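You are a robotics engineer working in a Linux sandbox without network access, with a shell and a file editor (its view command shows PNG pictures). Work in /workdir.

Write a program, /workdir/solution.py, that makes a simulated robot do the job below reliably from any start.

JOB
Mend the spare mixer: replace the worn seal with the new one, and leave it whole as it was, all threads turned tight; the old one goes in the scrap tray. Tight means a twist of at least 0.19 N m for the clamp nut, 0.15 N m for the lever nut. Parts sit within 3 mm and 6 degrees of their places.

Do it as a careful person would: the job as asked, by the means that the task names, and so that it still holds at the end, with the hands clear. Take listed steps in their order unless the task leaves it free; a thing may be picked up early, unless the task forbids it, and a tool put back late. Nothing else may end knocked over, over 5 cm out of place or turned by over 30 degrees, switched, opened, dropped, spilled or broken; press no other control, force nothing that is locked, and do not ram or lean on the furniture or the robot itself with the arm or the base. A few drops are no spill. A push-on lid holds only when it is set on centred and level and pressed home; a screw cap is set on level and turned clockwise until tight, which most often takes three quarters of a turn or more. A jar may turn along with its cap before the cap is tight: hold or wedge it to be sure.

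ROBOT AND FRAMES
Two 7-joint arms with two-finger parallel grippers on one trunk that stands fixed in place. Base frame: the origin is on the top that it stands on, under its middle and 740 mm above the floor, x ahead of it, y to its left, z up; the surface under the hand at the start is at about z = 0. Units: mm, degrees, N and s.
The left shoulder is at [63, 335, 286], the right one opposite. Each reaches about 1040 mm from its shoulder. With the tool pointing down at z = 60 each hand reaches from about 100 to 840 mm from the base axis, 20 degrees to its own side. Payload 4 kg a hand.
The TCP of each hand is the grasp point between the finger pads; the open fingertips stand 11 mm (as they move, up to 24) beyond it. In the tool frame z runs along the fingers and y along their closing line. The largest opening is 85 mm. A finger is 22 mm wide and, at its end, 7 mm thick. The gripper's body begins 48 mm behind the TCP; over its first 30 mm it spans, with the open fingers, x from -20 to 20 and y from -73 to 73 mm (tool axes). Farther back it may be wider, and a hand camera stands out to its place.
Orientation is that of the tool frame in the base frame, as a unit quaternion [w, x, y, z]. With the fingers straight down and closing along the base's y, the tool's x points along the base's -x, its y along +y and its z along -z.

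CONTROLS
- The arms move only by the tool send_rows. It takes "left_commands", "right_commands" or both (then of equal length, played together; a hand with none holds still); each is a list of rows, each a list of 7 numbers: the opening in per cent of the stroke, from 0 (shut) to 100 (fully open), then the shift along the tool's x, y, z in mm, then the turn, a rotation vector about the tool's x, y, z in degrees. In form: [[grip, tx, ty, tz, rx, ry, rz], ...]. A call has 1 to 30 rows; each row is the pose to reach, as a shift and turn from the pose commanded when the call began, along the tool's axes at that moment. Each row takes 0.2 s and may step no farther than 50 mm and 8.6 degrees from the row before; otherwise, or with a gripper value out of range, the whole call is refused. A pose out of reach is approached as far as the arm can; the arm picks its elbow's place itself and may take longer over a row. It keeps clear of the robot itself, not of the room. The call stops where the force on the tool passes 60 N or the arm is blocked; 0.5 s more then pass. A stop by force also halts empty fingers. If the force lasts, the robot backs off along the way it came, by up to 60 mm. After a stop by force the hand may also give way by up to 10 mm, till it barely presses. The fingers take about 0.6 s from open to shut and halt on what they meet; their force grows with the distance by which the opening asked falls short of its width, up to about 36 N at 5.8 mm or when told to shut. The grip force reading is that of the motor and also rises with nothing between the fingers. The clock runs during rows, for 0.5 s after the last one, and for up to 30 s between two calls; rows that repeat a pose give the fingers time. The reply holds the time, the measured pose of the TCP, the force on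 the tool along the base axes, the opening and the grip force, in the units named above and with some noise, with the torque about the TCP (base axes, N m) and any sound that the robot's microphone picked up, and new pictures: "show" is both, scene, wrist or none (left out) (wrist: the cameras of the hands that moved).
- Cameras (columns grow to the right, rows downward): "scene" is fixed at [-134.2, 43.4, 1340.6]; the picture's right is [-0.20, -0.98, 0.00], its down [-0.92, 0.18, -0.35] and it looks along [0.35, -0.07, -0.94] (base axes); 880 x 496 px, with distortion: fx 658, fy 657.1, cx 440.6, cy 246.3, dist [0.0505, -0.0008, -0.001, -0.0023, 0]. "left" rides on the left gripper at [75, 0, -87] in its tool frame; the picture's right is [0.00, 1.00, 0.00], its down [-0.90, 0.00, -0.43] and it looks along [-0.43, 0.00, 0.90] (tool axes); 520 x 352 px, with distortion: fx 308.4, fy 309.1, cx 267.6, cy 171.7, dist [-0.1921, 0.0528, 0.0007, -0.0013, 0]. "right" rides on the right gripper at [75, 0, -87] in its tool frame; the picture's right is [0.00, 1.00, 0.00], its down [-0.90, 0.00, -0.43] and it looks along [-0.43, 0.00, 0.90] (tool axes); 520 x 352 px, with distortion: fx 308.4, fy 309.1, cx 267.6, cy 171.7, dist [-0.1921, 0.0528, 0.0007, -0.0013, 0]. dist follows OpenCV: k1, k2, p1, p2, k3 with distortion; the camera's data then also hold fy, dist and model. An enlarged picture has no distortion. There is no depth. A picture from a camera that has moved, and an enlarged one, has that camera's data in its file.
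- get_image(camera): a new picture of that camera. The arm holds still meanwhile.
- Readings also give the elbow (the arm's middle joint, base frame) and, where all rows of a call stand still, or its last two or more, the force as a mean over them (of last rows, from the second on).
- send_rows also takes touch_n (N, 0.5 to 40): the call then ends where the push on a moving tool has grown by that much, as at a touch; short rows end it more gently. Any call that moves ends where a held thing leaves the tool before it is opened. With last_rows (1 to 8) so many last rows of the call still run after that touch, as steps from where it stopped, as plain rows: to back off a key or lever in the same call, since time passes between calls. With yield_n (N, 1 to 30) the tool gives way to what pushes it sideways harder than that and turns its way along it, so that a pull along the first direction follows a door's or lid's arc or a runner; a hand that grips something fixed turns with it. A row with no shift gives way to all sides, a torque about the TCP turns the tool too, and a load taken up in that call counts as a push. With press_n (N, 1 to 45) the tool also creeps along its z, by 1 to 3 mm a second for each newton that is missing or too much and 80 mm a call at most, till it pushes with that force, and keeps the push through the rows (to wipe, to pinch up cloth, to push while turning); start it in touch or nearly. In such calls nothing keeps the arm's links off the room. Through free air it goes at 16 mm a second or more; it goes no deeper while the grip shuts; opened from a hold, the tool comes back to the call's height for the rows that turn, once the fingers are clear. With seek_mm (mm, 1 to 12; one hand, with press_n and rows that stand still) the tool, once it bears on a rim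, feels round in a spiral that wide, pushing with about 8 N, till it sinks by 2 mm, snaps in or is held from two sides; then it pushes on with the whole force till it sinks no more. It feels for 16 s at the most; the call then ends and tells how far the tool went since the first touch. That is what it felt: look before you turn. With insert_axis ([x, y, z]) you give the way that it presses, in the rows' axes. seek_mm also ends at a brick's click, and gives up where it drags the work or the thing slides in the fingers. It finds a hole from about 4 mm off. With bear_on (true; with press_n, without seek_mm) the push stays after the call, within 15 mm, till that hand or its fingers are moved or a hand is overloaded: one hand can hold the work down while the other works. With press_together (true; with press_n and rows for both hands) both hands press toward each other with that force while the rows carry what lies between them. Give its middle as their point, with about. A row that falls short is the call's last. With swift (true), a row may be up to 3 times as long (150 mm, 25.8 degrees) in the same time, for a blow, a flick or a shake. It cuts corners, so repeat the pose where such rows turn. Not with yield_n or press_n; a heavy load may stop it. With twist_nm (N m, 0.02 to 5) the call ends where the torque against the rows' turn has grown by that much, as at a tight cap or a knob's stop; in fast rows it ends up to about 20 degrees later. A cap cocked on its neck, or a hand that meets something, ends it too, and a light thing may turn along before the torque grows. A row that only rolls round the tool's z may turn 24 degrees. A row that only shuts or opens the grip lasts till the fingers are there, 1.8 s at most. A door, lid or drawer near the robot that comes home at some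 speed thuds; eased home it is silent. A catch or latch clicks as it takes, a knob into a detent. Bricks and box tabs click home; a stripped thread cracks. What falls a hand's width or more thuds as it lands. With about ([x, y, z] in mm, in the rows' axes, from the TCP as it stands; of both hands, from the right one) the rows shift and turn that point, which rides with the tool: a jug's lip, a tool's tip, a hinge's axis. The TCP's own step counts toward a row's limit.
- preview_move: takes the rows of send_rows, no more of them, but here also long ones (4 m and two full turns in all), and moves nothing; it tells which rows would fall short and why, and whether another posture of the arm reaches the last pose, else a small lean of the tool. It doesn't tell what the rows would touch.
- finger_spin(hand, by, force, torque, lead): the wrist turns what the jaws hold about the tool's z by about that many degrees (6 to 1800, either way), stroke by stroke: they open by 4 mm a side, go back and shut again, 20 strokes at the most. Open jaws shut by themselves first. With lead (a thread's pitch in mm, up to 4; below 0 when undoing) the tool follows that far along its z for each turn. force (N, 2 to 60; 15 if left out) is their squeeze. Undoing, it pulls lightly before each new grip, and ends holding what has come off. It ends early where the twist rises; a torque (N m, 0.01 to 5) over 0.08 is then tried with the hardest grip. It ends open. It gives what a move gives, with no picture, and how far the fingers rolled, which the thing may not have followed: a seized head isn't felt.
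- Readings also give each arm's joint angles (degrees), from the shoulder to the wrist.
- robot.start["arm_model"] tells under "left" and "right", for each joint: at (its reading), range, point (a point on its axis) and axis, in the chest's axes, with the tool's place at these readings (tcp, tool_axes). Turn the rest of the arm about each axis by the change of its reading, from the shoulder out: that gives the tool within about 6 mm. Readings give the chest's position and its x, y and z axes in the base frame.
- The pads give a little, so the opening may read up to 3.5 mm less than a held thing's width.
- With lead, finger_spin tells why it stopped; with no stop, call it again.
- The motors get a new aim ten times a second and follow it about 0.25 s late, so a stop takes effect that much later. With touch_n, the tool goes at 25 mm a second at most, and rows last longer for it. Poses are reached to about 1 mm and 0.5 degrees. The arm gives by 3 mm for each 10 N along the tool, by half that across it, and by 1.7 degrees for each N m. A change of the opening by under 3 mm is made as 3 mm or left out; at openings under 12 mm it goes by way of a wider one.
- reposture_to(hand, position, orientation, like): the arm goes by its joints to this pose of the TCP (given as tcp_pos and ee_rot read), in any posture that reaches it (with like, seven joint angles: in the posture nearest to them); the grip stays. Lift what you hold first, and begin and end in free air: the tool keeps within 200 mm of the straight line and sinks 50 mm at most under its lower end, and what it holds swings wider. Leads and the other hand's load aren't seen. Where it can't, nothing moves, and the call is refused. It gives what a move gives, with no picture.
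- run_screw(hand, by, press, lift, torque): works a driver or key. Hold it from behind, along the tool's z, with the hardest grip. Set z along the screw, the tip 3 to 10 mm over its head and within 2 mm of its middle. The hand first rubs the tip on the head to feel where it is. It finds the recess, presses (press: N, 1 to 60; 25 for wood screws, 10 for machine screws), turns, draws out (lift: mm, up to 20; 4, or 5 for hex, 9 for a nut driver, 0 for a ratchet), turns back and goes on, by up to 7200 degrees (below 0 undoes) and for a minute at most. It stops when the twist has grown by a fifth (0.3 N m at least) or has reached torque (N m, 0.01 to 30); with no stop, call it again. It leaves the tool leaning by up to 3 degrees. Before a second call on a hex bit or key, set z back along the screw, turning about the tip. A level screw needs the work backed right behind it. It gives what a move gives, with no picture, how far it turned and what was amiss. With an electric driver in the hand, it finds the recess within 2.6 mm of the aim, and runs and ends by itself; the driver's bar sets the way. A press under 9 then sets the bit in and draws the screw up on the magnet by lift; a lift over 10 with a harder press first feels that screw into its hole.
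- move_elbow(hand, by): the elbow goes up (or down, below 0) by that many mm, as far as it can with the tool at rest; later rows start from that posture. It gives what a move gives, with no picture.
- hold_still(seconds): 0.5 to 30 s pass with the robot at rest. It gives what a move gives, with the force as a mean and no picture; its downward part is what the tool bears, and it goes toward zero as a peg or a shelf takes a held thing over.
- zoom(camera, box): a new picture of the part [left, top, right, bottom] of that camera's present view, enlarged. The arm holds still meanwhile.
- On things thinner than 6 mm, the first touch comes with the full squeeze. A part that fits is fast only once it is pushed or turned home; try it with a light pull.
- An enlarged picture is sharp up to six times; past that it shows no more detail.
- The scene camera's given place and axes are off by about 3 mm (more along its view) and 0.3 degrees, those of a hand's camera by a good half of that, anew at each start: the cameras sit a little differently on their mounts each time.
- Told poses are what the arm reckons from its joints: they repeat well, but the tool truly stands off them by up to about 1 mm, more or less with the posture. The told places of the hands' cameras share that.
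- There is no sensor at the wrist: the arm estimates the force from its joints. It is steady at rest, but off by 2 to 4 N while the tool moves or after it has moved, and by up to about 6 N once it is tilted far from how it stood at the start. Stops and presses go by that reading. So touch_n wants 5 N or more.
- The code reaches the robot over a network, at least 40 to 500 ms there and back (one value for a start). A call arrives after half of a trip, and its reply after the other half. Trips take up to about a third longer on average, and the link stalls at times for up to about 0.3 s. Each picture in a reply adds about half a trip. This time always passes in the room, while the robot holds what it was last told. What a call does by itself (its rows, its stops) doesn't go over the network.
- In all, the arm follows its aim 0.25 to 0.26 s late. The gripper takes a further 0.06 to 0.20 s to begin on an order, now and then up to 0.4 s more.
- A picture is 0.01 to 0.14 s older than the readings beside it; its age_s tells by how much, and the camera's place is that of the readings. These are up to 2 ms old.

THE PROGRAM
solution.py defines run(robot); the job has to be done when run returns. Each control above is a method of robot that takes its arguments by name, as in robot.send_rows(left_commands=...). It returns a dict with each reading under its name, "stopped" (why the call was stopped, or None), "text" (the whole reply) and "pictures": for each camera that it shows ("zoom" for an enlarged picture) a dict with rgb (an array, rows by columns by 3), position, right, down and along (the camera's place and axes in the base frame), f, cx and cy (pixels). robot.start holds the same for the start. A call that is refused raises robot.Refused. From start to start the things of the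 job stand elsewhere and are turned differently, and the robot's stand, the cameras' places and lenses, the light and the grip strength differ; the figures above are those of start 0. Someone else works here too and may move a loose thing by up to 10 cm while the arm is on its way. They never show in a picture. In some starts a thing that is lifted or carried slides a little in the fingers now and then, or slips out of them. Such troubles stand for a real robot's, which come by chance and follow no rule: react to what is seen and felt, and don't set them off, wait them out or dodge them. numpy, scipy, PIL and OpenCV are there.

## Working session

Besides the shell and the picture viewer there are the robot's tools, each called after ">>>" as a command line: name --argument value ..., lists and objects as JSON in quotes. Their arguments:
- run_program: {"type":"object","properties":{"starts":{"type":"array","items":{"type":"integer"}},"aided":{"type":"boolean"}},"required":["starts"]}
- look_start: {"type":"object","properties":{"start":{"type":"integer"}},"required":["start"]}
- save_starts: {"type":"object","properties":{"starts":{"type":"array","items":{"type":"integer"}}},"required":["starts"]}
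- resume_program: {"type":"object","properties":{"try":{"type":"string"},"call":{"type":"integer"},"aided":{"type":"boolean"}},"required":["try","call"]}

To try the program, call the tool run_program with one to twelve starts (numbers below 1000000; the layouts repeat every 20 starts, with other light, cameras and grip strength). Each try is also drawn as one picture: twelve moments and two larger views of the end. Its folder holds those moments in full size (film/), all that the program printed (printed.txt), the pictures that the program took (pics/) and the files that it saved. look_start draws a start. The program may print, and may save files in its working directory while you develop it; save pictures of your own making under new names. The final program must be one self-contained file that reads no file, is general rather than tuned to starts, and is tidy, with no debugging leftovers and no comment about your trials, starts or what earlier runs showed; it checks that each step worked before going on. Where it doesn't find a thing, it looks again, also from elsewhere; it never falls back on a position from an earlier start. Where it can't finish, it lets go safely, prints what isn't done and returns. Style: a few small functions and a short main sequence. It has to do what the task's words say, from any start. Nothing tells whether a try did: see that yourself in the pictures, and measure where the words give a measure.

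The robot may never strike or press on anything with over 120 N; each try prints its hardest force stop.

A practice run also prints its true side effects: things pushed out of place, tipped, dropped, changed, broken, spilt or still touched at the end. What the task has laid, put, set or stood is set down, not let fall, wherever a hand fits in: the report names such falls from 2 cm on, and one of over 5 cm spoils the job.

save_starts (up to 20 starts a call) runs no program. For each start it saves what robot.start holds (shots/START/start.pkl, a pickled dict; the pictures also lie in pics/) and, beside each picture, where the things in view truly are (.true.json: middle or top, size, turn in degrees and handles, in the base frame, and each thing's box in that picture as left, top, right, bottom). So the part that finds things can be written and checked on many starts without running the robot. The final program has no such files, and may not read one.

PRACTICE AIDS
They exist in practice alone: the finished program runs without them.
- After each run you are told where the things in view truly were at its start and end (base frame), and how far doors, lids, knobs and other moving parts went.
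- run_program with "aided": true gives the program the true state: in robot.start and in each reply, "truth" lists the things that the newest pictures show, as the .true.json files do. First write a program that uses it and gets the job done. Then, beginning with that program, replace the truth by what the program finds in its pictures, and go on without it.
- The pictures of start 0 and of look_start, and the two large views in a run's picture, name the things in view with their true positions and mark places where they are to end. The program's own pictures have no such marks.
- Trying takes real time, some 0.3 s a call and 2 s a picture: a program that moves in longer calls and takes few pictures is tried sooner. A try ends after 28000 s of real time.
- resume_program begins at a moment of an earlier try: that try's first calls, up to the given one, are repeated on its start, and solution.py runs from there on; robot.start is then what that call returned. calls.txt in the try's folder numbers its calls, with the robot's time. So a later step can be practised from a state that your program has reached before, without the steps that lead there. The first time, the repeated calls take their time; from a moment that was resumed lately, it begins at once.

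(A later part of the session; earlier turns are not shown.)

```bash
cd /workdir && sed -n 421,900p core.py
```

```text
    def seek(self, reach):
        """Feels round for the hole under the held part and pushes the part in. Gives the height that it has reached."""
        self.send([[0] * 7] * 8, press_n=10, seek_mm=reach)
        self.believe(*self.measured(), self.heading)
        return self.place[2]

    def straighten(self, place):
        """Goes by the joints to a place in free air, elbow up and wrist in the middle of its range."""
        heading = self.easy(place)
        x, y, z, w = Rotation.from_matrix(turn(heading * UP) @ FLIP).as_quat()
        self.reply = self.robot.reposture_to(
            hand=self.side, position=[float(v) for v in place], orientation=[float(v) for v in (w, x, y, z)],
            like=[float(-self.sign * heading), 30, 0, 90, 0, 60, 0])
        self.believe(*self.measured(), heading)

    def look(self, point=None, half=45):
        """A picture from the hand's camera: all of it, or enlarged to `half` mm about a point."""
        place, axes = self.measured()
        if point is None:
            return View(self.robot.get_image(camera=self.side)["pictures"][self.side], axes @ self.mount)
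        told = self.picture
        sight = self.start[0] + self.start[1] @ axes.T @ (point - place) - told["position"]
        x, y, depth = (sight @ told[name] for name in ("right", "down", "along"))
        rows, columns = told["rgb"].shape[:2]
        size = np.clip(half * told["f"] / depth, 30, rows / 2) * np.array([columns / rows, 1])
        middle = np.clip(np.array([x, y]) * told["f"] / depth + [told["cx"], told["cy"]], size, [columns, rows] - size)
        box = [int(v) for v in (*(middle - size), *(middle + size))]
        return View(self.robot.zoom(camera=self.side, box=box)["pictures"]["zoom"], axes @ self.mount)


def room(part, places, heading, obstacles):
    """The gap between the obstacles (x, y, radius, top) and an open hand that stands over the part at these places."""
    jaw = part.width / 2 + 8
    discs = [(0, side * y, radius, part.grip + z) for side in (1, -1)
             for y, radius, z in ((jaw + 3, 11, -fingertips(part.width)), (jaw + 18, 18, 15), (55, 22, 48))]
    discs += [(0, 0, part.width / 2, 0), (0, 0, 45, part.grip + 48), (75, 0, 32, part.grip + 62)]
    discs += [(-x, 0, 12, 0) for x in (40, 60, 80) if part is LEVER]
    gaps = np.full(len(places), np.inf)
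    for x, y, radius, bottom in discs:
        centres = places + x * unit(heading) + y * unit(heading + 90)
        gap = np.linalg.norm(centres[:, None, :2] - obstacles[:, :2], axis=2) - obstacles[:, 2] - radius
        gap[obstacles[:, 3] + 5 < centres[:, 2:] + bottom] = np.inf
        gaps = np.minimum(gaps, gap.min(1))
    return gaps


# ---------------------------------------------------------------- the job

LOOKOUTS = [(330, -130, 360), (430, 100, 330), (430, 300, 330), (370, -210, 330), (250, -30, 330), (260, -220, 340)]
RESTS = {"left": (400, 450, 380), "right": (300, -620, 380)}


class Job:
    def __init__(self, robot):
        self.robot = robot
        self.left, self.right = Arm(robot, "left"), Arm(robot, "right")
        self.arm = self.left
        self.axes = {}     # the mixer's axis, as each arm reckons it
        self.spout = 0     # the direction of the spout and the lever
        self.stack = [BOSS, WORN_SEAL, CARTRIDGE, CLAMP_NUT, COVER, LEVER, LEVER_NUT]  # what is on the mixer
        self.loose = {}    # the poses of the things on the table
        self.clutter = []  # the borders of all else that is on the table
        self.bare = []     # the places where the table was bare at the start
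        self.held_yaw = 0  # the held part's yaw against the hand's heading

    @property
    def axis(self):
        return self.axes[self.arm.side]

    @property
    def top(self):
        return max([part.seat + part.height for part in self.stack]
                   + [pose[2] + part.height for part, pose in self.loose.items()])

    def seat(self, part):
        return np.array([*self.axis, part.seat, self.spout, 0, 0])

    # -------- getting about

    def travel(self, xy, heading=None):
        """Goes over to a place, high enough to pass the mixer and all that lies on the table."""
        arm = self.arm
        z, width = (self.top + 15, 0) if arm.holding else (self.top + 35, OPEN)
        if arm.place[2] < z - 3:
            arm.to(z=z, pace=15 if arm.holding else 35)
        heading = arm.easy(xy) if heading is None else heading
        if abs(heading - arm.heading) > 60:
            arm.to(heading=heading)
        arm.to(xy, max(z, arm.place[2]), heading, width).to(z=z).run()

    def use(self, arm):
        """Sends the other arm to its rest and brings this one in."""
        if arm is not self.arm:
            self.arm.to(z=300, width=OPEN).run()
            self.arm.straighten(np.array(RESTS[self.arm.side], float))
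            arm.straighten(np.array([*self.axis, 330.0]))
            self.axes.setdefault(arm.side, self.axis)
            self.arm = arm
        if not arm.mount.any():
            self.calibrate(self.stack[-1], self.axis)

    def obstacles(self, without=None):
        """Discs (x, y, radius, top) for all that a hand has to stay clear of."""
        discs = [(0, 0, 150, 1000), (*self.axis, 30, self.top), (*self.axis, 75, 45)]
        discs += [(*(self.axis + d * unit(self.spout)[:2]), 12, 75) for d in range(40, 121, 20)]
        for part, pose in self.loose.items():
            along, across = unit(pose[3])[:2], unit(pose[3] + 90)[:2]
            if part is TRAY:
                discs += [(*(pose[:2] + x * along + y * across), 28, 26) for x in (-42, 0, 42) for y in (-24, 24)]
            elif part is not without:
                discs += [(*pose[:2], 40 if part is NEW_SEAL else part.width / 2 + 3, pose[2] + part.height)]
                discs += [(*(pose[:2] + d * along), 12, 30) for d in (40, 60, 80) if part is LEVER]
        return np.array(discs + [(*xy, 3, 280) for xy in self.clutter])

    # -------- finding things

    def survey(self):
        """Finds the mixer, the new seal, the tray and the bare table."""
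        self.right.straighten(np.array(RESTS["right"], float))
        self.left.straighten(np.array(LOOKOUTS[0], float))
        views, found = [], {}
        for count, place in enumerate(LOOKOUTS):
            if count >= 3 and len(found) == 3:
                break
            self.arm.to(place, place[2], min(-45, self.arm.easy(np.array(place)))).run()
            views.append(self.arm.look())
            for part, z in ((MIXER_TOP, MIXER_TOP.seat), (NEW_SEAL, STAND_TOP), (TRAY, 0)):
                pose = None if part in found else self.spot(views[-1], part, [350, 0, z, 0, 0, 0], 350)
                if pose is not None:
                    found[part] = pose
        for part in (MIXER_TOP, NEW_SEAL, TRAY):
            if part not in found:
                raise Trouble(f"the {part.name} was not found")
        self.calibrate(LEVER_NUT, found.pop(MIXER_TOP)[:2])
        self.spout = self.inspect(LEVER, 180)[3]
        self.loose = found
        self.bare, borders = bare_table(views)
        known = self.obstacles()
        self.clutter = [xy for xy in borders if (np.linalg.norm(known[:, :2] - xy, axis=1) > known[:, 2] + 35).all()]

    def spot(self, view, part, guess, reach):
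        """Seeks a part in a wide view and checks it in an enlarged one."""
        for score, pose in view.find(part, guess, [reach, reach, 0, 180, 0, 0], tries=8)[:3]:
            if score > 0.3 and part is not TRAY:
                score, pose = self.close_up(part, pose).find(part, pose, [5, 5, 0, 20, 0, 0])[0]
            if score > 0.5:
                return pose

    def close_up(self, part, pose):
        return self.arm.look(pose[:3] + 0.7 * part.height * UP, max(32, 0.7 * part.height, 1.1 * part.width))

    def calibrate(self, part, guess):
        """Looks at a part on the mixer from three sides, which gives the mixer's axis and the camera's true place."""
        arm, sides, seen = self.arm, [], []
        self.travel(guess)
        for swing in (-110, 0, 110):
            arm.to(guess, self.top + 43).to(heading=arm.easy(guess) + swing).run()
            view = arm.look(np.array([*guess, part.seat + 0.7 * part.height]), 0.7 * part.width + 12)
            score, pose = view.find(part, [*guess, part.seat, self.spout, 0, 0], [10, 10, 6, 30, 0, 0])[0]
            if score < 0.4:
                raise Trouble(f"the {part.name} is not where it seemed to be")
            sides.append(np.c_[np.eye(3, 2), -arm.measured()[1]])
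            seen.append(pose[:3] - part.seat * UP)
        fit = np.linalg.lstsq(np.vstack(sides), np.hstack(seen), rcond=None)[0]
        self.axes[arm.side], arm.mount = fit[:2], arm.mount + fit[2:]

    def inspect(self, part, yaws=30):
        """The pose of a part on the mixer. Looks from other sides too, where it doesn't show."""
        arm, seat = self.arm, self.seat(part)
        for swing in (0, 50, -50):
            arm.to(seat, self.top + 40).to(heading=arm.easy(seat) + swing, width=OPEN).run()
            score, pose = self.close_up(part, seat).find(part, seat, [2, 2, 8, yaws, 0, 0])[0]
            if score > 0.35:
                return pose
        raise Trouble(f"the {part.name} is not seen on the mixer")

    def locate(self, part):
        """Finds a thing on the table anew, from over its last known place or else from around that."""
        last = self.loose[part]
        for shift in [np.zeros(3)] + [70 * unit(a) for a in (0, 120, 240)]:
            heading = self.arm.easy(last)
            self.travel(last[:3] + 30 * unit(heading) + shift, heading)
            view = self.arm.look()
            for reach in (10, 130):
                pose = self.spot(view, part, last, reach)
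                if pose is not None:
                    pose[3] = last[3] + wrap(pose[3] - last[3], part.period or 360)
                    self.loose[part] = pose
                    return pose
        raise Trouble(f"the {part.name} was not found again")

    def measure_hold(self, part):
        """Sees how the part sits in the fingers, and has the arm steer by that."""
        arm = self.arm
        guess = [0, 0, arm.offset[2], self.held_yaw, 0, 0]
        view = arm.look(arm.place + 0.6 * part.height * UP, max(0.7 * part.width + 4, 0.55 * part.height))
        view = view.within(*arm.measured())
        soft = part.outline is SEAL
        shapes = [squashed(part, self.held_yaw, share) for share in (1, 0.97, 0.95, 0.93)] if soft else [part]
        fits = [(*view.find(shape, guess, [8, 2.4, 12, 10, 4.9 if soft else 0.4, 15])[0], shape) for shape in shapes]
        score, pose, shape = max(fits, key=lambda fit: fit[0])
        if score < 0.35:
            raise Trouble(f"the {part.name} is not seen in the fingers")
        if abs(pose[2] - guess[2]) < 2.5 and abs(pose[5]) < 2.5:  # it has not slid, so its height is known
            pose = view.find(shape, [*pose[:2], guess[2], *pose[3:5], 0], [3, 1, 0, 2, 1, 0])[0][1]
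        arm.steer(pose)
        self.held_yaw = view.find(STEM, pose, [2, 2, 0, 15, 0, 0])[0][1][3] if part is CARTRIDGE else pose[3]

    # -------- handling

    def close_on(self, part, foot, yaw):
        arm = self.arm
        arm.to(width=0).run()
        if abs(arm.reading("opening") - part.width + 1) > 3.5:
            raise Trouble(f"the fingers did not get the {part.name}")
        self.held_yaw = wrap(yaw - arm.heading)
        arm.steer(np.array([0, 0, foot - arm.measured()[0][2], 0, 0, 0.0]))

    def release(self):
        self.arm.let_go()
        self.arm.to(width=self.arm.reading("opening") + 14).run()

    def reach_down(self, part, pose, heading):
        """Lowers the open fingers round a part."""
        arm, z = self.arm, pose[2] + part.grip
        arm.to(pose, heading=heading, width=part.width + 14).run()
        arm.to(pose, pose[2] + part.height + 30).run()
        if arm.lower(pose, z) > z + 3:
            raise Trouble(f"the fingers do not get down round the {part.name}")

    def take_off(self, part):
        """Takes a part off the mixer."""
        arm = self.arm
        self.travel(self.axis)
        yaw = self.inspect(part)[3]
        heading = arm.easy(self.axis) - stroke(part) / 2
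        if part.flats:
            heading += wrap(yaw + 180 - heading, 360 if part is LEVER else part.flats)
        self.reach_down(part, self.seat(part), heading)
        if part.pitch:
            self.unscrew(part)
        self.close_on(part, arm.place[2] - part.grip if part.pitch else part.seat, yaw + stroke(part))
        self.stack.pop()
        arm.to(z=arm.place[2] + 20, pace=4)

    def unscrew(self, part):
        """Undoes a nut stroke by stroke, till a light pull lifts it."""
        arm, start, z = self.arm, self.arm.heading, part.seat + part.grip
        for count in range(1, 20):
            z = min(z + part.pitch * stroke(part) / 360, part.seat + part.grip + part.pitch * part.turns)
            arm.to(width=0).to(self.axis, z, start + stroke(part)).run()
            if count * stroke(part) > 360 * part.turns + 60 and not arm.to(z=z + 8, pace=4).run(touch_n=7):
                return
            arm.to(self.axis, z, width=part.width + 14).to(heading=start).run()
        raise Trouble(f"the {part.name} does not come off")

    def pick(self, part):
        """Picks a part up from the table, from the side that leaves the fingers most room."""
        self.use(self.left if 300 < apart(self.loose[part], self.left.shoulder) < 700 else self.right)
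        arm, pose = self.arm, self.locate(part)
        easy, step = arm.easy(pose), 360 if part is LEVER else part.flats or 15
        ways = easy + wrap(pose[3] + 180 + np.arange(0, 360, step) - easy)
        obstacles = self.obstacles(without=part)
        heading = max(ways, key=lambda way: min(room(part, pose[None, :3], way, obstacles)[0], 20) - abs(way - easy) / 15)
        self.travel(pose, heading)
        arm.to(z=pose[2] + max(part.height + 40, part.grip + 30)).run()
        score, seen = self.close_up(part, pose).find(part, pose, [8, 8, 0, 10, 0, 0])[0]
        if score < 0.4:
            raise Trouble(f"the {part.name} is no longer there")
        self.reach_down(part, seen, heading)
        self.close_on(part, *pose[2:4])
        del self.loose[part]
        arm.to(z=pose[2] + 30, pace=10)

    def set_down(self, part, place, heading):
        """Carries the held part to a place on the table or in the tray and sets it down by touch."""
        arm = self.arm
        self.travel(place, heading)
        arm.to(place, TALLEST + 10).run()
        self.measure_hold(part)
        arm.to(place, TALLEST + 8, heading).run()
        if arm.lower(place, place[2] - 8) > place[2] + 8:
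            self.clutter.append(place[:2])
            raise Trouble(f"something is in the way of the {part.name}")
        self.loose[part] = np.array([*arm.place[:2], place[2], arm.heading + self.held_yaw, 0, 0])
        self.release()
        arm.to(z=place[2] + part.height + 30, pace=15).run()

    def park(self, part):
        """Sets the held part on bare table, with room around it and in easy reach."""
        reach = np.linalg.norm(self.bare[:, :2] - self.arm.shoulder[:2], axis=1)
        ahead, aside = (self.bare[:, :2] - self.axis).T
        places = self.bare[(reach > 310) & (reach < 600) & (aside > 100) & (ahead < 180)]
        heading = self.arm.easy(self.axis) + wrap(self.spout + 180 - self.arm.easy(self.axis))
        gaps = room(part, places, heading, self.obstacles())
        if not len(places) or gaps.max() < 5:
            raise Trouble(f"there is no room for the {part.name}")
        merit = np.minimum(gaps, 35) - 0.04 * np.linalg.norm(places[:, :2] - self.axis, axis=1)
        self.set_down(part, places[merit.argmax()], heading)

    def scrap(self, part):
        """Lays the held part in the tray and makes sure that it lies there."""
        tray = self.locate(TRAY)
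        easy = self.arm.easy(tray)
        self.set_down(part, np.array([*tray[:2], TRAY_FLOOR]), easy + wrap(tray[3] + 90 - easy, 180))
        if apart(self.locate(TRAY), self.locate(part)) > 22:
            raise Trouble(f"the {part.name} is not in the tray")
        del self.loose[part]

    def put_on(self, part):
        """Sets the held part onto the mixer, by sight and then by touch, and makes it fast."""
        arm, base, easy = self.arm, self.stack[-1], self.arm.easy(self.axis)
        heading = easy + stroke(part) / 2
        if part.period and not part.pitch:
            heading += wrap(self.spout - self.held_yaw - easy, 180 if part is NEW_SEAL else 360)
        self.travel(self.axis - (part.width / 2 + 25) * unit(heading)[:2], heading)
        self.measure_hold(part)
        score, aim = self.close_up(base, self.seat(base)).find(base, self.seat(base), [5, 5, 0, 30, 0, 0])[0]
        aim = aim if score > 0.35 else self.axis
        arm.to(aim, self.top + 8, heading, pace=10).run()
        arm.snapped, rest = False, part.seat + part.pitch * part.turns
        if arm.lower(aim, rest - 8, 8) > rest + 2 and not any(arm.seek(reach) < rest + 2 for reach in (5, 7)):
            raise Trouble(f"the {part.name} does not go on")
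        if part is COVER:
            self.snap_on(part)
        self.stack.append(part)
        self.screw_on(part) if part.pitch else self.release()
        arm.to(z=self.top + 40, pace=15).run()
        if self.inspect(part)[2] > part.seat + 3.5 and part.pitch:
            raise Trouble(f"the {part.name} stands too high")

    def snap_on(self, part):
        for force in (25, 15):
            if not self.arm.snapped:
                self.arm.to(z=part.seat - 15, pace=2).run(touch_n=force)
        if not self.arm.snapped:
            raise Trouble(f"the {part.name} does not snap home")

    def screw_on(self, part):
        """Runs a nut down stroke by stroke and turns it tight."""
        arm, start = self.arm, self.arm.heading
        z = part.seat + part.pitch * part.turns
        for count in range(int(np.ceil((part.turns + 0.5) * 360 / stroke(part)))):
            if count:
                self.release()
                arm.to(self.axis, z + part.grip, start).run()
                self.close_on(part, z, 0)
            z = max(part.seat, z - part.pitch * stroke(part) / 360)
            if arm.to(None, z - 0.5, start - stroke(part), roll=15).run(twist_nm=0.5):
                break
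        arm.let_go()
        for _ in range(4):
            arm.reply = self.robot.finger_spin(hand=arm.side, by=180 * part.turns, force=60, lead=part.pitch, torque=part.tight)
            arm.width = arm.reading("opening")
            arm.believe(*arm.measured(), arm.heading)
            if "torque asked" in (arm.reply["stopped"] or ""):
                return
        raise Trouble(f"the {part.name} does not get tight")

    # -------- the steps

    def move(self, part, deliver):
        """Takes a part from wherever it is and delivers it. After a mishap it begins anew."""
        for _ in range(5):
            try:
                if self.arm.holding:
                    self.park(part)
                self.take_off(part) if part in self.stack else self.pick(part)
                return deliver(part)
            except Trouble as trouble:
                print(f"{part.name}: {trouble}")
                self.back_off(part)
        raise Trouble(f"the {part.name} could not be handled")

    def back_off(self, part):
        """Goes straight up, with the part if that is in the fingers and free."""
        arm = self.arm
        if not arm.width and (part in self.stack or not arm.holding):
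            self.release()
        arm.to(z=arm.place[2] + 20, pace=4).to(z=self.top + 60, pace=15).run()


def run(robot):
    job = Job(robot)
    steps = [(part, job.park) for part in (LEVER_NUT, LEVER, COVER, CLAMP_NUT, CARTRIDGE)] + [(WORN_SEAL, job.scrap)]
    steps += [(part, job.put_on) for part in (NEW_SEAL, CARTRIDGE, CLAMP_NUT, COVER, LEVER, LEVER_NUT)]
    job.survey()
    for part, deliver in steps:
        job.move(part, deliver)
    job.arm.to(z=320).run()
```

```bash
cd /workdir; cat mk.sh sum.sh; cat dev/hook.py; ls dev; ls runs | tail -30
```

```text
#!/bin/sh
# mk.sh [final | RUNDIR "STEP" [extra.py]]
cd /workdir
if [ "$1" = final ]; then cp core.py solution.py; else cat core.py dev/hook.py > solution.py; fi
if [ -n "$2" ]; then f=$(ls runs/$1/state/*" $2.pkl" | head -1); echo "resume from: $f"; echo "_RESUME = '$(base64 -w0 "$f")'" >> solution.py; fi
if [ -n "$3" ]; then cat $3 >> solution.py; fi
python3 -c "import ast;ast.parse(open('solution.py').read())"
#!/bin/sh
cd /workdir; date; for d in runs/$1*; do echo $d $(grep "^==" $d/log.txt | tail -1) $(grep "^END" $d/log.txt | cut -c1-10) seeks $(grep -c "seek_mm" $d/log.txt); grep -E "^SAY|^[A-Za-z.]*(Error|Trouble|Refused|Slipped)" $d/log.txt | cut -c1-200; done


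# ================================================================ dev hook
import zlib as _zl, base64 as _b64, os as _os, pickle as _pk, time as _time, traceback as _tb, sys as _sys
np.set_printoptions(precision=1, suppress=True, linewidth=220)
_LOG = open('log.txt', 'a'); _TR = {}; _S = dict(n=0, t=0, pic=None, seen=set(), job=None)
_NAMES = {'lever': 'mixer lever', 'cover': 'chrome cover', 'cartridge': 'mixer cartridge', 'mixer': 'lever nut'}
def _log(*a): print(*a, file=_LOG, flush=True)
def _who():
    f = _sys._getframe(2)
    while f and not isinstance(f.f_locals.get('self'), Job): f = f.f_back
    return f.f_code.co_name if f else '?'
def print(*a, **k):
    import builtins
    builtins.print(*a, **k)
    if not k: _log('SAY', *a)
def _true(name):
    t = _TR.get(_NAMES.get(name, name))
    if not t: return None
    c = np.array(t['centre'], float); yaw = t['yaw'] + 270
    if name == 'lever': c[:2] -= 33.5 * unit(yaw)[:2]
    return np.array([c[0], c[1], c[2] - t['size'][2] / 2, yaw, t['tilt']])
def _inject(name, k):
    """_S['drop'] = number of held, free rows still to go before the fingers let go"""
    job = _S['job']
    if name != 'send_rows' or _S.get('drop') is None or not job.arm.holding or len(k) > 2: return False
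    if _sys._getframe(4).f_code.co_name in ('close_on', 'unscrew', 'screw_on', 'release'): return False
    key = f'{job.arm.side}_commands'; rows = k[key]
    if _S['drop'] >= len(rows): _S['drop'] -= len(rows); return False
    i = _S.pop('drop'); w = (job.arm.reading('opening') + 5) / 0.85
    k[key] = rows[:i] + [[w] + row[1:] for row in rows[i:i + 2]]
    return True
class _Robot:
    def __init__(s, r): s.r = r; s.start = r.start; s.Refused = r.Refused; s.note(r.start)
    def note(s, r):
        for t in r.get('truth') or []:
            if 'centre' in t: _TR[t['name']] = t
    def __getattr__(s, name):
        def call(**k):
            fake = _inject(name, k)
            r = getattr(s.r, name)(**k)
            if fake: r = dict(r, stopped='INJECTED: the held thing left the tool')
            _S['n'] += 1; s.note(r); _S['t'] = r.get('time_s', _S['t'])
            h = k.get('hand') or k.get('camera') or ('left' if 'left_commands' in k else 'right')
            extra = [l for l in r['text'].split('\n') if not l.startswith(('left_', 'right_', 'chest', 'time_s', 'stopped in', 'stops so', 'camera', 'picture'))]
            extra = [l for l in extra if l.startswith('heard') or name == 'finger_spin' or 'seek_mm' in k or l[:40] not in _S['seen']]
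            _S['seen'].update(l[:40] for l in extra)
            if name in ('get_image', 'zoom'):
                _S['pic'] = dict(n=_S['n'], pic=list(r['pictures'].values())[0], truth=dict(_TR), finds=[], seen=[t['name'] for t in r.get('truth') or []])
            elif name != 'preview_move':
                lim = {a: b for a, b in k.items() if a not in ('left_commands', 'right_commands', 'show', 'hand', 'position', 'orientation', 'like')}
                _log(f"[{_S['n']}] t={_S['t']} {_who()} {h[0]} {name if name != 'send_rows' else ''}{lim or ''} p={r[h + '_tcp_pos']} F={r[h + '_ft_force']} Mz={r[h + '_moment'][2]} w={r[h + '_opening']} gf={r[h + '_finger_force']} j={[int(v) for v in r[h + '_joint angles']]} {('STOP ' + r['stopped'][:90]) if r['stopped'] else ''}")
            for l in extra: _log('   >>', l[:300])
            return r
        return call
_find = View.find
def _find2(self, part, guess, reach, tries=3):
    t = _time.time(); fits = _find(self, part, guess, reach, tries); score, pose = fits[0]
    who = _sys._getframe(1).f_code.co_name; rec = _S['pic']; arm = _S['job'].arm; world = pose.copy()
    if who == 'measure_hold':
        p, H = arm.measured(); world[:3] = p + H @ pose[:3]; world[3] += bearing(H[:, 0])
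    tr = _true(part.name); err = ''
    if tr is not None: err = f"err={world[:3] - tr[:3]} {wrap(world[3] - tr[3], part.period) if part.period else 0:.1f} tilt={tr[4]}"
    _log(f"  FIND {rec['n']} {who} {part.name} {[round(float(f[0]), 2) for f in fits[:3]]} {pose} {err} {_time.time() - t:.1f}s")
    rec['finds'].append(dict(who=who, part=part.name, guess=guess, reach=reach, tries=tries, fits=fits, eye=self.eye, axes=self.axes, true=tr, hand=arm.measured(), mount=arm.mount, side=arm.side))
    _os.makedirs('rec', exist_ok=True); _pk.dump(rec, open(f"rec/{rec['n']:03d}.pkl", 'wb'))
    return fits
View.find = _find2
def _parts(): return {p.name: p for p in globals().values() if isinstance(p, Part)}
def _pack(v):
    if isinstance(v, Part): return ('PART', v.name)
    if isinstance(v, Arm): return ('ARM', v.side)
    if isinstance(v, dict): return ('DICT', [(_pack(a), _pack(b)) for a, b in v.items()])
    if isinstance(v, list): return [_pack(x) for x in v]
    return v
def _unpack(v, job):
    if isinstance(v, tuple) and len(v) == 2 and isinstance(v[0], str):
        if v[0] == 'PART': return _parts()[v[1]]
        if v[0] == 'ARM': return getattr(job, v[1])
        if v[0] == 'DICT': return {_unpack(a, job): _unpack(b, job) for a, b in v[1]}
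    if isinstance(v, list): return [_unpack(x, job) for x in v]
    return v
def _save(job, key):
    st = dict(key=key, n=_S['n'], t=_S['t'], truth=dict(_TR), job={k: _pack(v) for k, v in vars(job).items() if k not in ('robot', 'left', 'right')}, arms={})
    for a in (job.left, job.right):
        d = {k: _pack(v) for k, v in vars(a).items() if k not in ('robot', 'reply', 'picture')}
        d['reply'] = {k: v for k, v in a.reply.items() if k not in ('pictures', 'truth', 'arm_model')}
        d['picture'] = dict(a.picture, rgb=np.zeros(a.picture['rgb'].shape, np.uint8)); st['arms'][a.side] = d
    _os.makedirs('state', exist_ok=True); open(f"state/{_S['n']:03d} {key}.pkl", 'wb').write(_zl.compress(_pk.dumps(st)))
def _restore(job, st):
    _S['n'], _S['t'] = st['n'], st['t']; _TR.update(st['truth'])
    for k, v in st['job'].items(): setattr(job, k, _unpack(v, job))
    for side, d in st['arms'].items():
        for k, v in d.items(): setattr(getattr(job, side), k, v if k in ('reply', 'picture') else _unpack(v, job))
def _trace(name):
    f = getattr(Job, name)
    def g(self, *a, **k):
        _S['job'] = self; key = ' '.join([name, *(getattr(x, 'name', getattr(x, '__name__', '')) for x in a)]).strip(); top = not _S.get('depth')
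        if top and _S.get('resume'):
            if key != _S['resume']['key']: return
            _restore(self, _S.pop('resume'))
        if top: _save(self, key)
        _log('==', key, f"t={_S['t']} call={_S['n']}"); _S['depth'] = _S.get('depth', 0) + 1
        try: r = f(self, *a, **k)
        finally: _S['depth'] -= 1
        if name == 'calibrate': _log('  CAL', self.arm.side, self.axis, self.arm.mount)
        return r
    g.__name__ = name; setattr(Job, name, g)
for _n in ('survey', 'calibrate', 'move', 'take_off', 'park', 'scrap', 'pick', 'put_on', 'screw_on', 'back_off', 'search', 'tip'):
    if hasattr(Job, _n): _trace(_n)
_run = run
def run(robot):
    if '_RESUME' in globals():
        _S['resume'] = st = _pk.loads(_zl.decompress(_b64.b64decode(_RESUME))); start = dict(robot.start)
        start.update({'arm_model': {s: {'point': np.zeros((7, 3))} for s in ('left', 'right')}, 'chest position': [0, 0, 0], 'pictures': {'left': None, 'right': None}})
    r = _Robot(robot)
    if '_RESUME' in globals(): r.start = start
    try: _run(r)
    except Exception:
        _log('FAILED', _tb.format_exc()[-900:]); print('FAILED', _tb.format_exc().strip().split('\n')[-1])
        r.get_image(camera='left'); r.get_image(camera='scene')
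    _log('END', _S['t'], {n: _true(n) for n in ('lever nut', 'lever', 'cover', 'clamp nut', 'cartridge', 'new seal', 'worn seal')})
__pycache__
aided.py
b1.py
core_020.py
core_021.py
drops.py
e1.py
e2.py
e3.py
e4.py
ev.py
f1.py
f2.py
geo.py
geo2.py
hold.py
hook.py
lib.py
p.sh
recm.py
st.py
strokes.py
vis.py
x_drop.py
019_start42
019_start43
020_start44
020_start45
020_start46
020_start47
020_start49
020_start51
020_start52
020_start53
021_start60
021_start61
021_start62
021_start63
021_start64
021_start66
021_start68
021_start70
021_start74
021_start75
021_start76
021_start77
022_start100
022_start101
022_start102
022_start103
022_start106
022_start108
022_start110
022_start114
```

```bash
cd /workdir && cat dev/ev.py dev/st.py dev/drops.py dev/f1.py dev/f2.py dev/x_drop.py; ./sum.sh 022; nproc
```

```text
import sys;sys.path[:0]=['/workdir','/workdir/dev']
import core
from core import *
import pickle,glob,time
from recm import mont
np.set_printoptions(precision=1,suppress=True,linewidth=200)
def parts(): return {p.name:p for p in vars(core).values() if isinstance(p,Part)}
def records(runs,who=None,part=None):
    for f in sorted(sum((glob.glob(f'/workdir/runs/{r}*/rec/*.pkl') for r in runs.split(',')),[])):
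        d=pickle.load(open(f,'rb'))
        for k in d.get('finds',[]):
            if (who is None or k['who'] in who) and (part is None or k['part'] in part):
                k=dict(k);k['id']=f.split('/')[-3].replace('_start',':')+'/'+f[-7:-4];k['pic']=d['pic'];k['truth']=d['truth']
                v=View(d['pic'],np.zeros(3));v.eye,v.axes=k['eye'],k['axes'];k['view']=v
                t=k['true']
                if t is not None:
                    t=np.r_[t[:4],0,0]
                    if k['who']=='measure_hold':
                        p,H=k['hand'];t[:3]=(t[:3]-p)@H;t[3]=wrap(t[3]-bearing(H[:,0]))
                k['t']=t
                yield k
def draw(view,model,pose,im=None,colour=(0,255,0)):
    im=view.rgb.copy() if im is None else im
    R=axes_of(np.array(pose,float));P=model[0]@R.T+pose[:3]
    u,v,ok=view.pixels(P);ok&=((model[2]@R.T)*(view.eye-P)).sum(1)>=0
    for a,b in zip(u[ok],v[ok]): im[max(0,int(round(b))-0):int(round(b))+2,max(0,int(round(a))-0):int(round(a))+2]=colour
    return im
def edges(view):
    im=view.rgb.copy();im[view.gaps.min(0)==0]=(0,200,255);return im
import pickle,zlib,glob,numpy as np
def state(run,i=-1):
    fs=sorted(glob.glob(f'/workdir/runs/{run}/state/*'))
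    st=pickle.loads(zlib.decompress(open(fs[i],'rb').read()));j=st['job']
    j['axis']=dict(j['axes'][1]).get('left') if j['axes'][1] else None
    j['things']={k[1]:v for k,v in j['loose'][1]}
    return j
from ev import *
NAMES={'lever': 'mixer lever', 'cover': 'chrome cover', 'cartridge': 'mixer cartridge'}
def drops(part=None,tag=None,runs='021'):
    for f in sorted(glob.glob(f'/workdir/runs/{runs}*/rec/d*.pkl')):
        d=pickle.load(open(f,'rb'))
        if (part and d['part'] not in part) or (tag and d['tag']!=tag): continue
        d['id']=f.split('/')[-3][-2:]+'/'+f[-7:-4];d['t']=d['truth'][NAMES.get(d['part'],d['part'])]
        yield d
if __name__=='__main__':
    it=[(d['pic']['rgb'][:,84:436],f"{d['id']} {d['part']} {d['t']['tilt']}") for d in drops(tag='zoom') if d['t']['tilt']>2 or d['part'] in('cartridge',)]
    mont(it,'/tmp/m.png',6,0.74)
from drops import *
P=parts();it=[]
for d in drops(tag='zoom'):
    t=d['t'];p=P[d['part']]
    if p not in FALLEN or t['centre'][2]>60 or t['tilt']<45: continue
    v=View(d['pic'],d['mount']);c=t['centre']
    res=[]
    for sh in [p]+FALLEN[p]:
        sc,pose=v.find(sh,[c[0],c[1],0,0,0,0],[25,25,0,180,0,0])[0];res.append((sc,sh,pose))
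    k=1 if t['tilt']<135 else 2
    print(d['id'],p.name,t['tilt'],np.array([r[0]*100 for r in res]).round(),res[k][2][:4],c)
    if p is not COVER or len([i for i in it if 'cover' in i[1]])<3: it.append((draw(v,res[k][1].outline,res[k][2],edges(v))[:,84:436],f"{d['id']} {p.name} {t['tilt']}"))
mont(it,'/tmp/m.png',5,0.8)
from drops import *
from st import state
from scipy.spatial import cKDTree
import multiprocessing as mp
P=parts()
def job(d):
    t=d['t'];p=P[d['part']];c=np.array(t['centre'])
    v=View(d['pic'],d['mount'])
    if c[2]>60 or not v.pixels(c)[2]: return
    t0=time.time();res=[];ns=[]
    gap=v.gaps.min(0)
    for k,sh in enumerate([p]+FALLEN.get(p,[])):
        def allowed(pl):
            g,_=v.sample(gap,pl+sh.height*UP)
            ok=(g*np.linalg.norm(pl-v.eye,axis=1)/v.lens[0]<0.55*sh.width)&(pl[:,0]<d['axis'][0]+170)&(pl[:,0]>40)
            ns.append(ok.sum());return ok
        res+=[(sc,k,pose) for sc,pose in v.find(sh,[*d['hand'][0][:2],0,0,0,0],[250,250,0,180,0,0],tries=6,allowed=allowed)]
    res.sort(key=lambda r:-r[0]);u=[]
    for r in res:
        if all(apart(r[2],q[2])>20 for q in u): u.append(r)
    hit=[i for i,r in enumerate(u) if apart(r[2],c)<(45 if p is LEVER else 22)]
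    return f"{d['id']} {p.name} tilt {t['tilt']} off {apart(c,d['hand'][0]):.0f} rank {hit[:1]} {[(round(u[i][0],2),u[i][1]) for i in hit[:1]]} others {[round(r[0],2) for i,r in enumerate(u) if i not in hit][:2]} n={ns[-1]} {time.time()-t0:.0f}s"
if __name__=='__main__':
    ds=[];last=None
    for d in drops(tag='wide'):
        if (d['id'][:2],d['part'])!=last: ds.append(d)
        last=(d['id'][:2],d['part'])
    with mp.Pool(2) as pool:
        for r in pool.imap(job,ds):
            if r: print(r.replace('np.float64',''),flush=True)

def _run(robot):
    rng = np.random.default_rng(int(robot.start['pictures']['left']['rgb'].sum()))
    job = Job(robot); job.survey(); arm = job.arm
    last = rng.choice([1, 2, 3, 3, 4, 4, 5, 5])
    for i, part in enumerate((LEVER_NUT, LEVER, COVER, CLAMP_NUT, CARTRIDGE, WORN_SEAL)):
        job.take_off(part)
        if i == last:
            arm.to(job.axis + rng.normal(0, 1.5, 2)).run(); _S['drop'] = 0; arm.to(z=arm.place[2] + 2)
        else:
            _S['drop'] = int(rng.integers(1, 9))
        try:
            arm.run()
            job.park(part) if i < 5 else job.scrap()
        except Slipped:
            p0 = arm.place; arm.let_go(); arm.path = arm.path[:1]; job.loose.pop(part, None)
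            arm.to(z=300, width=OPEN).run(); robot.hold_still(seconds=2)
            def shot(tag, *a):
                arm.look(*a); rec = _S['pic']; rec.update(tag=tag, part=part.name, mount=arm.measured()[1] @ arm.mount, axis=job.axis, hand=arm.measured())
                _pk.dump(rec, open(f"rec/d{rec['n']:03d}.pkl", 'wb'))
            shot('wide'); name = _NAMES.get(part.name, part.name)
            if name not in _S['pic']['seen']: robot.get_image(camera='scene')
            t = _TR[name]; c = np.array(t['centre'])
            _log('DROP', part.name, 'from', p0, 'to', c, 'moved', round(apart(c, p0)), 'offaxis', round(apart(c, job.axis)), 'tilt', t['tilt'], 'yaw', t['yaw'], t['foot_top_z'], 'seen', name in _S['pic']['seen'])
            if 280 < apart(c, arm.shoulder) < 660 and c[2] > 0 and c[0] < job.axis[0] + 170:
                h = arm.easy(c)
                arm.to(c, 300, h).run(); shot('wide')
                arm.to(c, max(215, c[2] + 90), h).run(); shot('wide'); shot('zoom', c, 55)
                arm.to(z=300).run()
            if apart(c, job.axis) < 45 and c[2] > 70: break
            job.clutter += [c[:2] + 25 * unit(a)[:2] for a in range(0, 360, 60)]
        if i == last: break
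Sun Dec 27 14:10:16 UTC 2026
runs/022_start100 == screw_on lever nut t=614.1 call=295 END 740.6 seeks 1
runs/022_start101 == back_off clamp nut t=235.8 call=93 END 238.0 seeks 0
SAY clamp nut: the left arm did not get there: it fell short
SAY clamp nut: the left arm did not get there: it fell short
SAY clamp nut: the left arm did not get there: it fell short
SAY clamp nut: the left arm did not get there: it fell short
SAY clamp nut: the left arm did not get there: it fell short
SAY FAILED <run_path>.Trouble: the clamp nut could not be handled
runs/022_start102 == back_off cartridge t=467.0 call=212 END 470.1 seeks 1
SAY cartridge: the cartridge is not seen in the fingers
SAY cartridge: the cartridge is not seen in the fingers
SAY cartridge: the cartridge is not seen in the fingers
SAY cartridge: the cartridge is not seen in the fingers
SAY cartridge: the cartridge is not seen in the fingers
SAY FAILED <run_path>.Trouble: the cartridge could not be handled
runs/022_start103 == back_off cartridge t=338.4 call=139 END 341.9 seeks 0
SAY cartridge: the cartridge is not seen in the fingers
SAY cartridge: the cartridge is not seen in the fingers
SAY cartridge: the cartridge is not seen in the fingers
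SAY cartridge: the cartridge is not seen in the fingers
SAY cartridge: the cartridge is not seen in the fingers
SAY FAILED <run_path>.Trouble: the cartridge could not be handled
runs/022_start106 == screw_on lever nut t=744.7 call=326 END 876.6 seeks 2
SAY cover: the cover does not go on
SAY cover: something is in the way of the cover
runs/022_start108 == back_off cartridge t=320.9 call=124 END 323.1 seeks 0
SAY cartridge: there is no room for the cartridge
SAY cartridge: there is no room for the cartridge
SAY cartridge: there is no room for the cartridge
SAY cartridge: there is no room for the cartridge
SAY cartridge: there is no room for the cartridge
SAY FAILED <run_path>.Trouble: the cartridge could not be handled
runs/022_start110 == screw_on lever nut t=659.3 call=301 END 787.6 seeks 1
runs/022_start114 == screw_on lever nut t=1005.1 call=424 END 1136.6 seeks 0
SAY clamp nut: the fingers did not get the clamp nut
SAY clamp nut: the fingers did not get the clamp nut
SAY cover: the cover does not snap home
SAY cover: something is in the way of the cover
2
```

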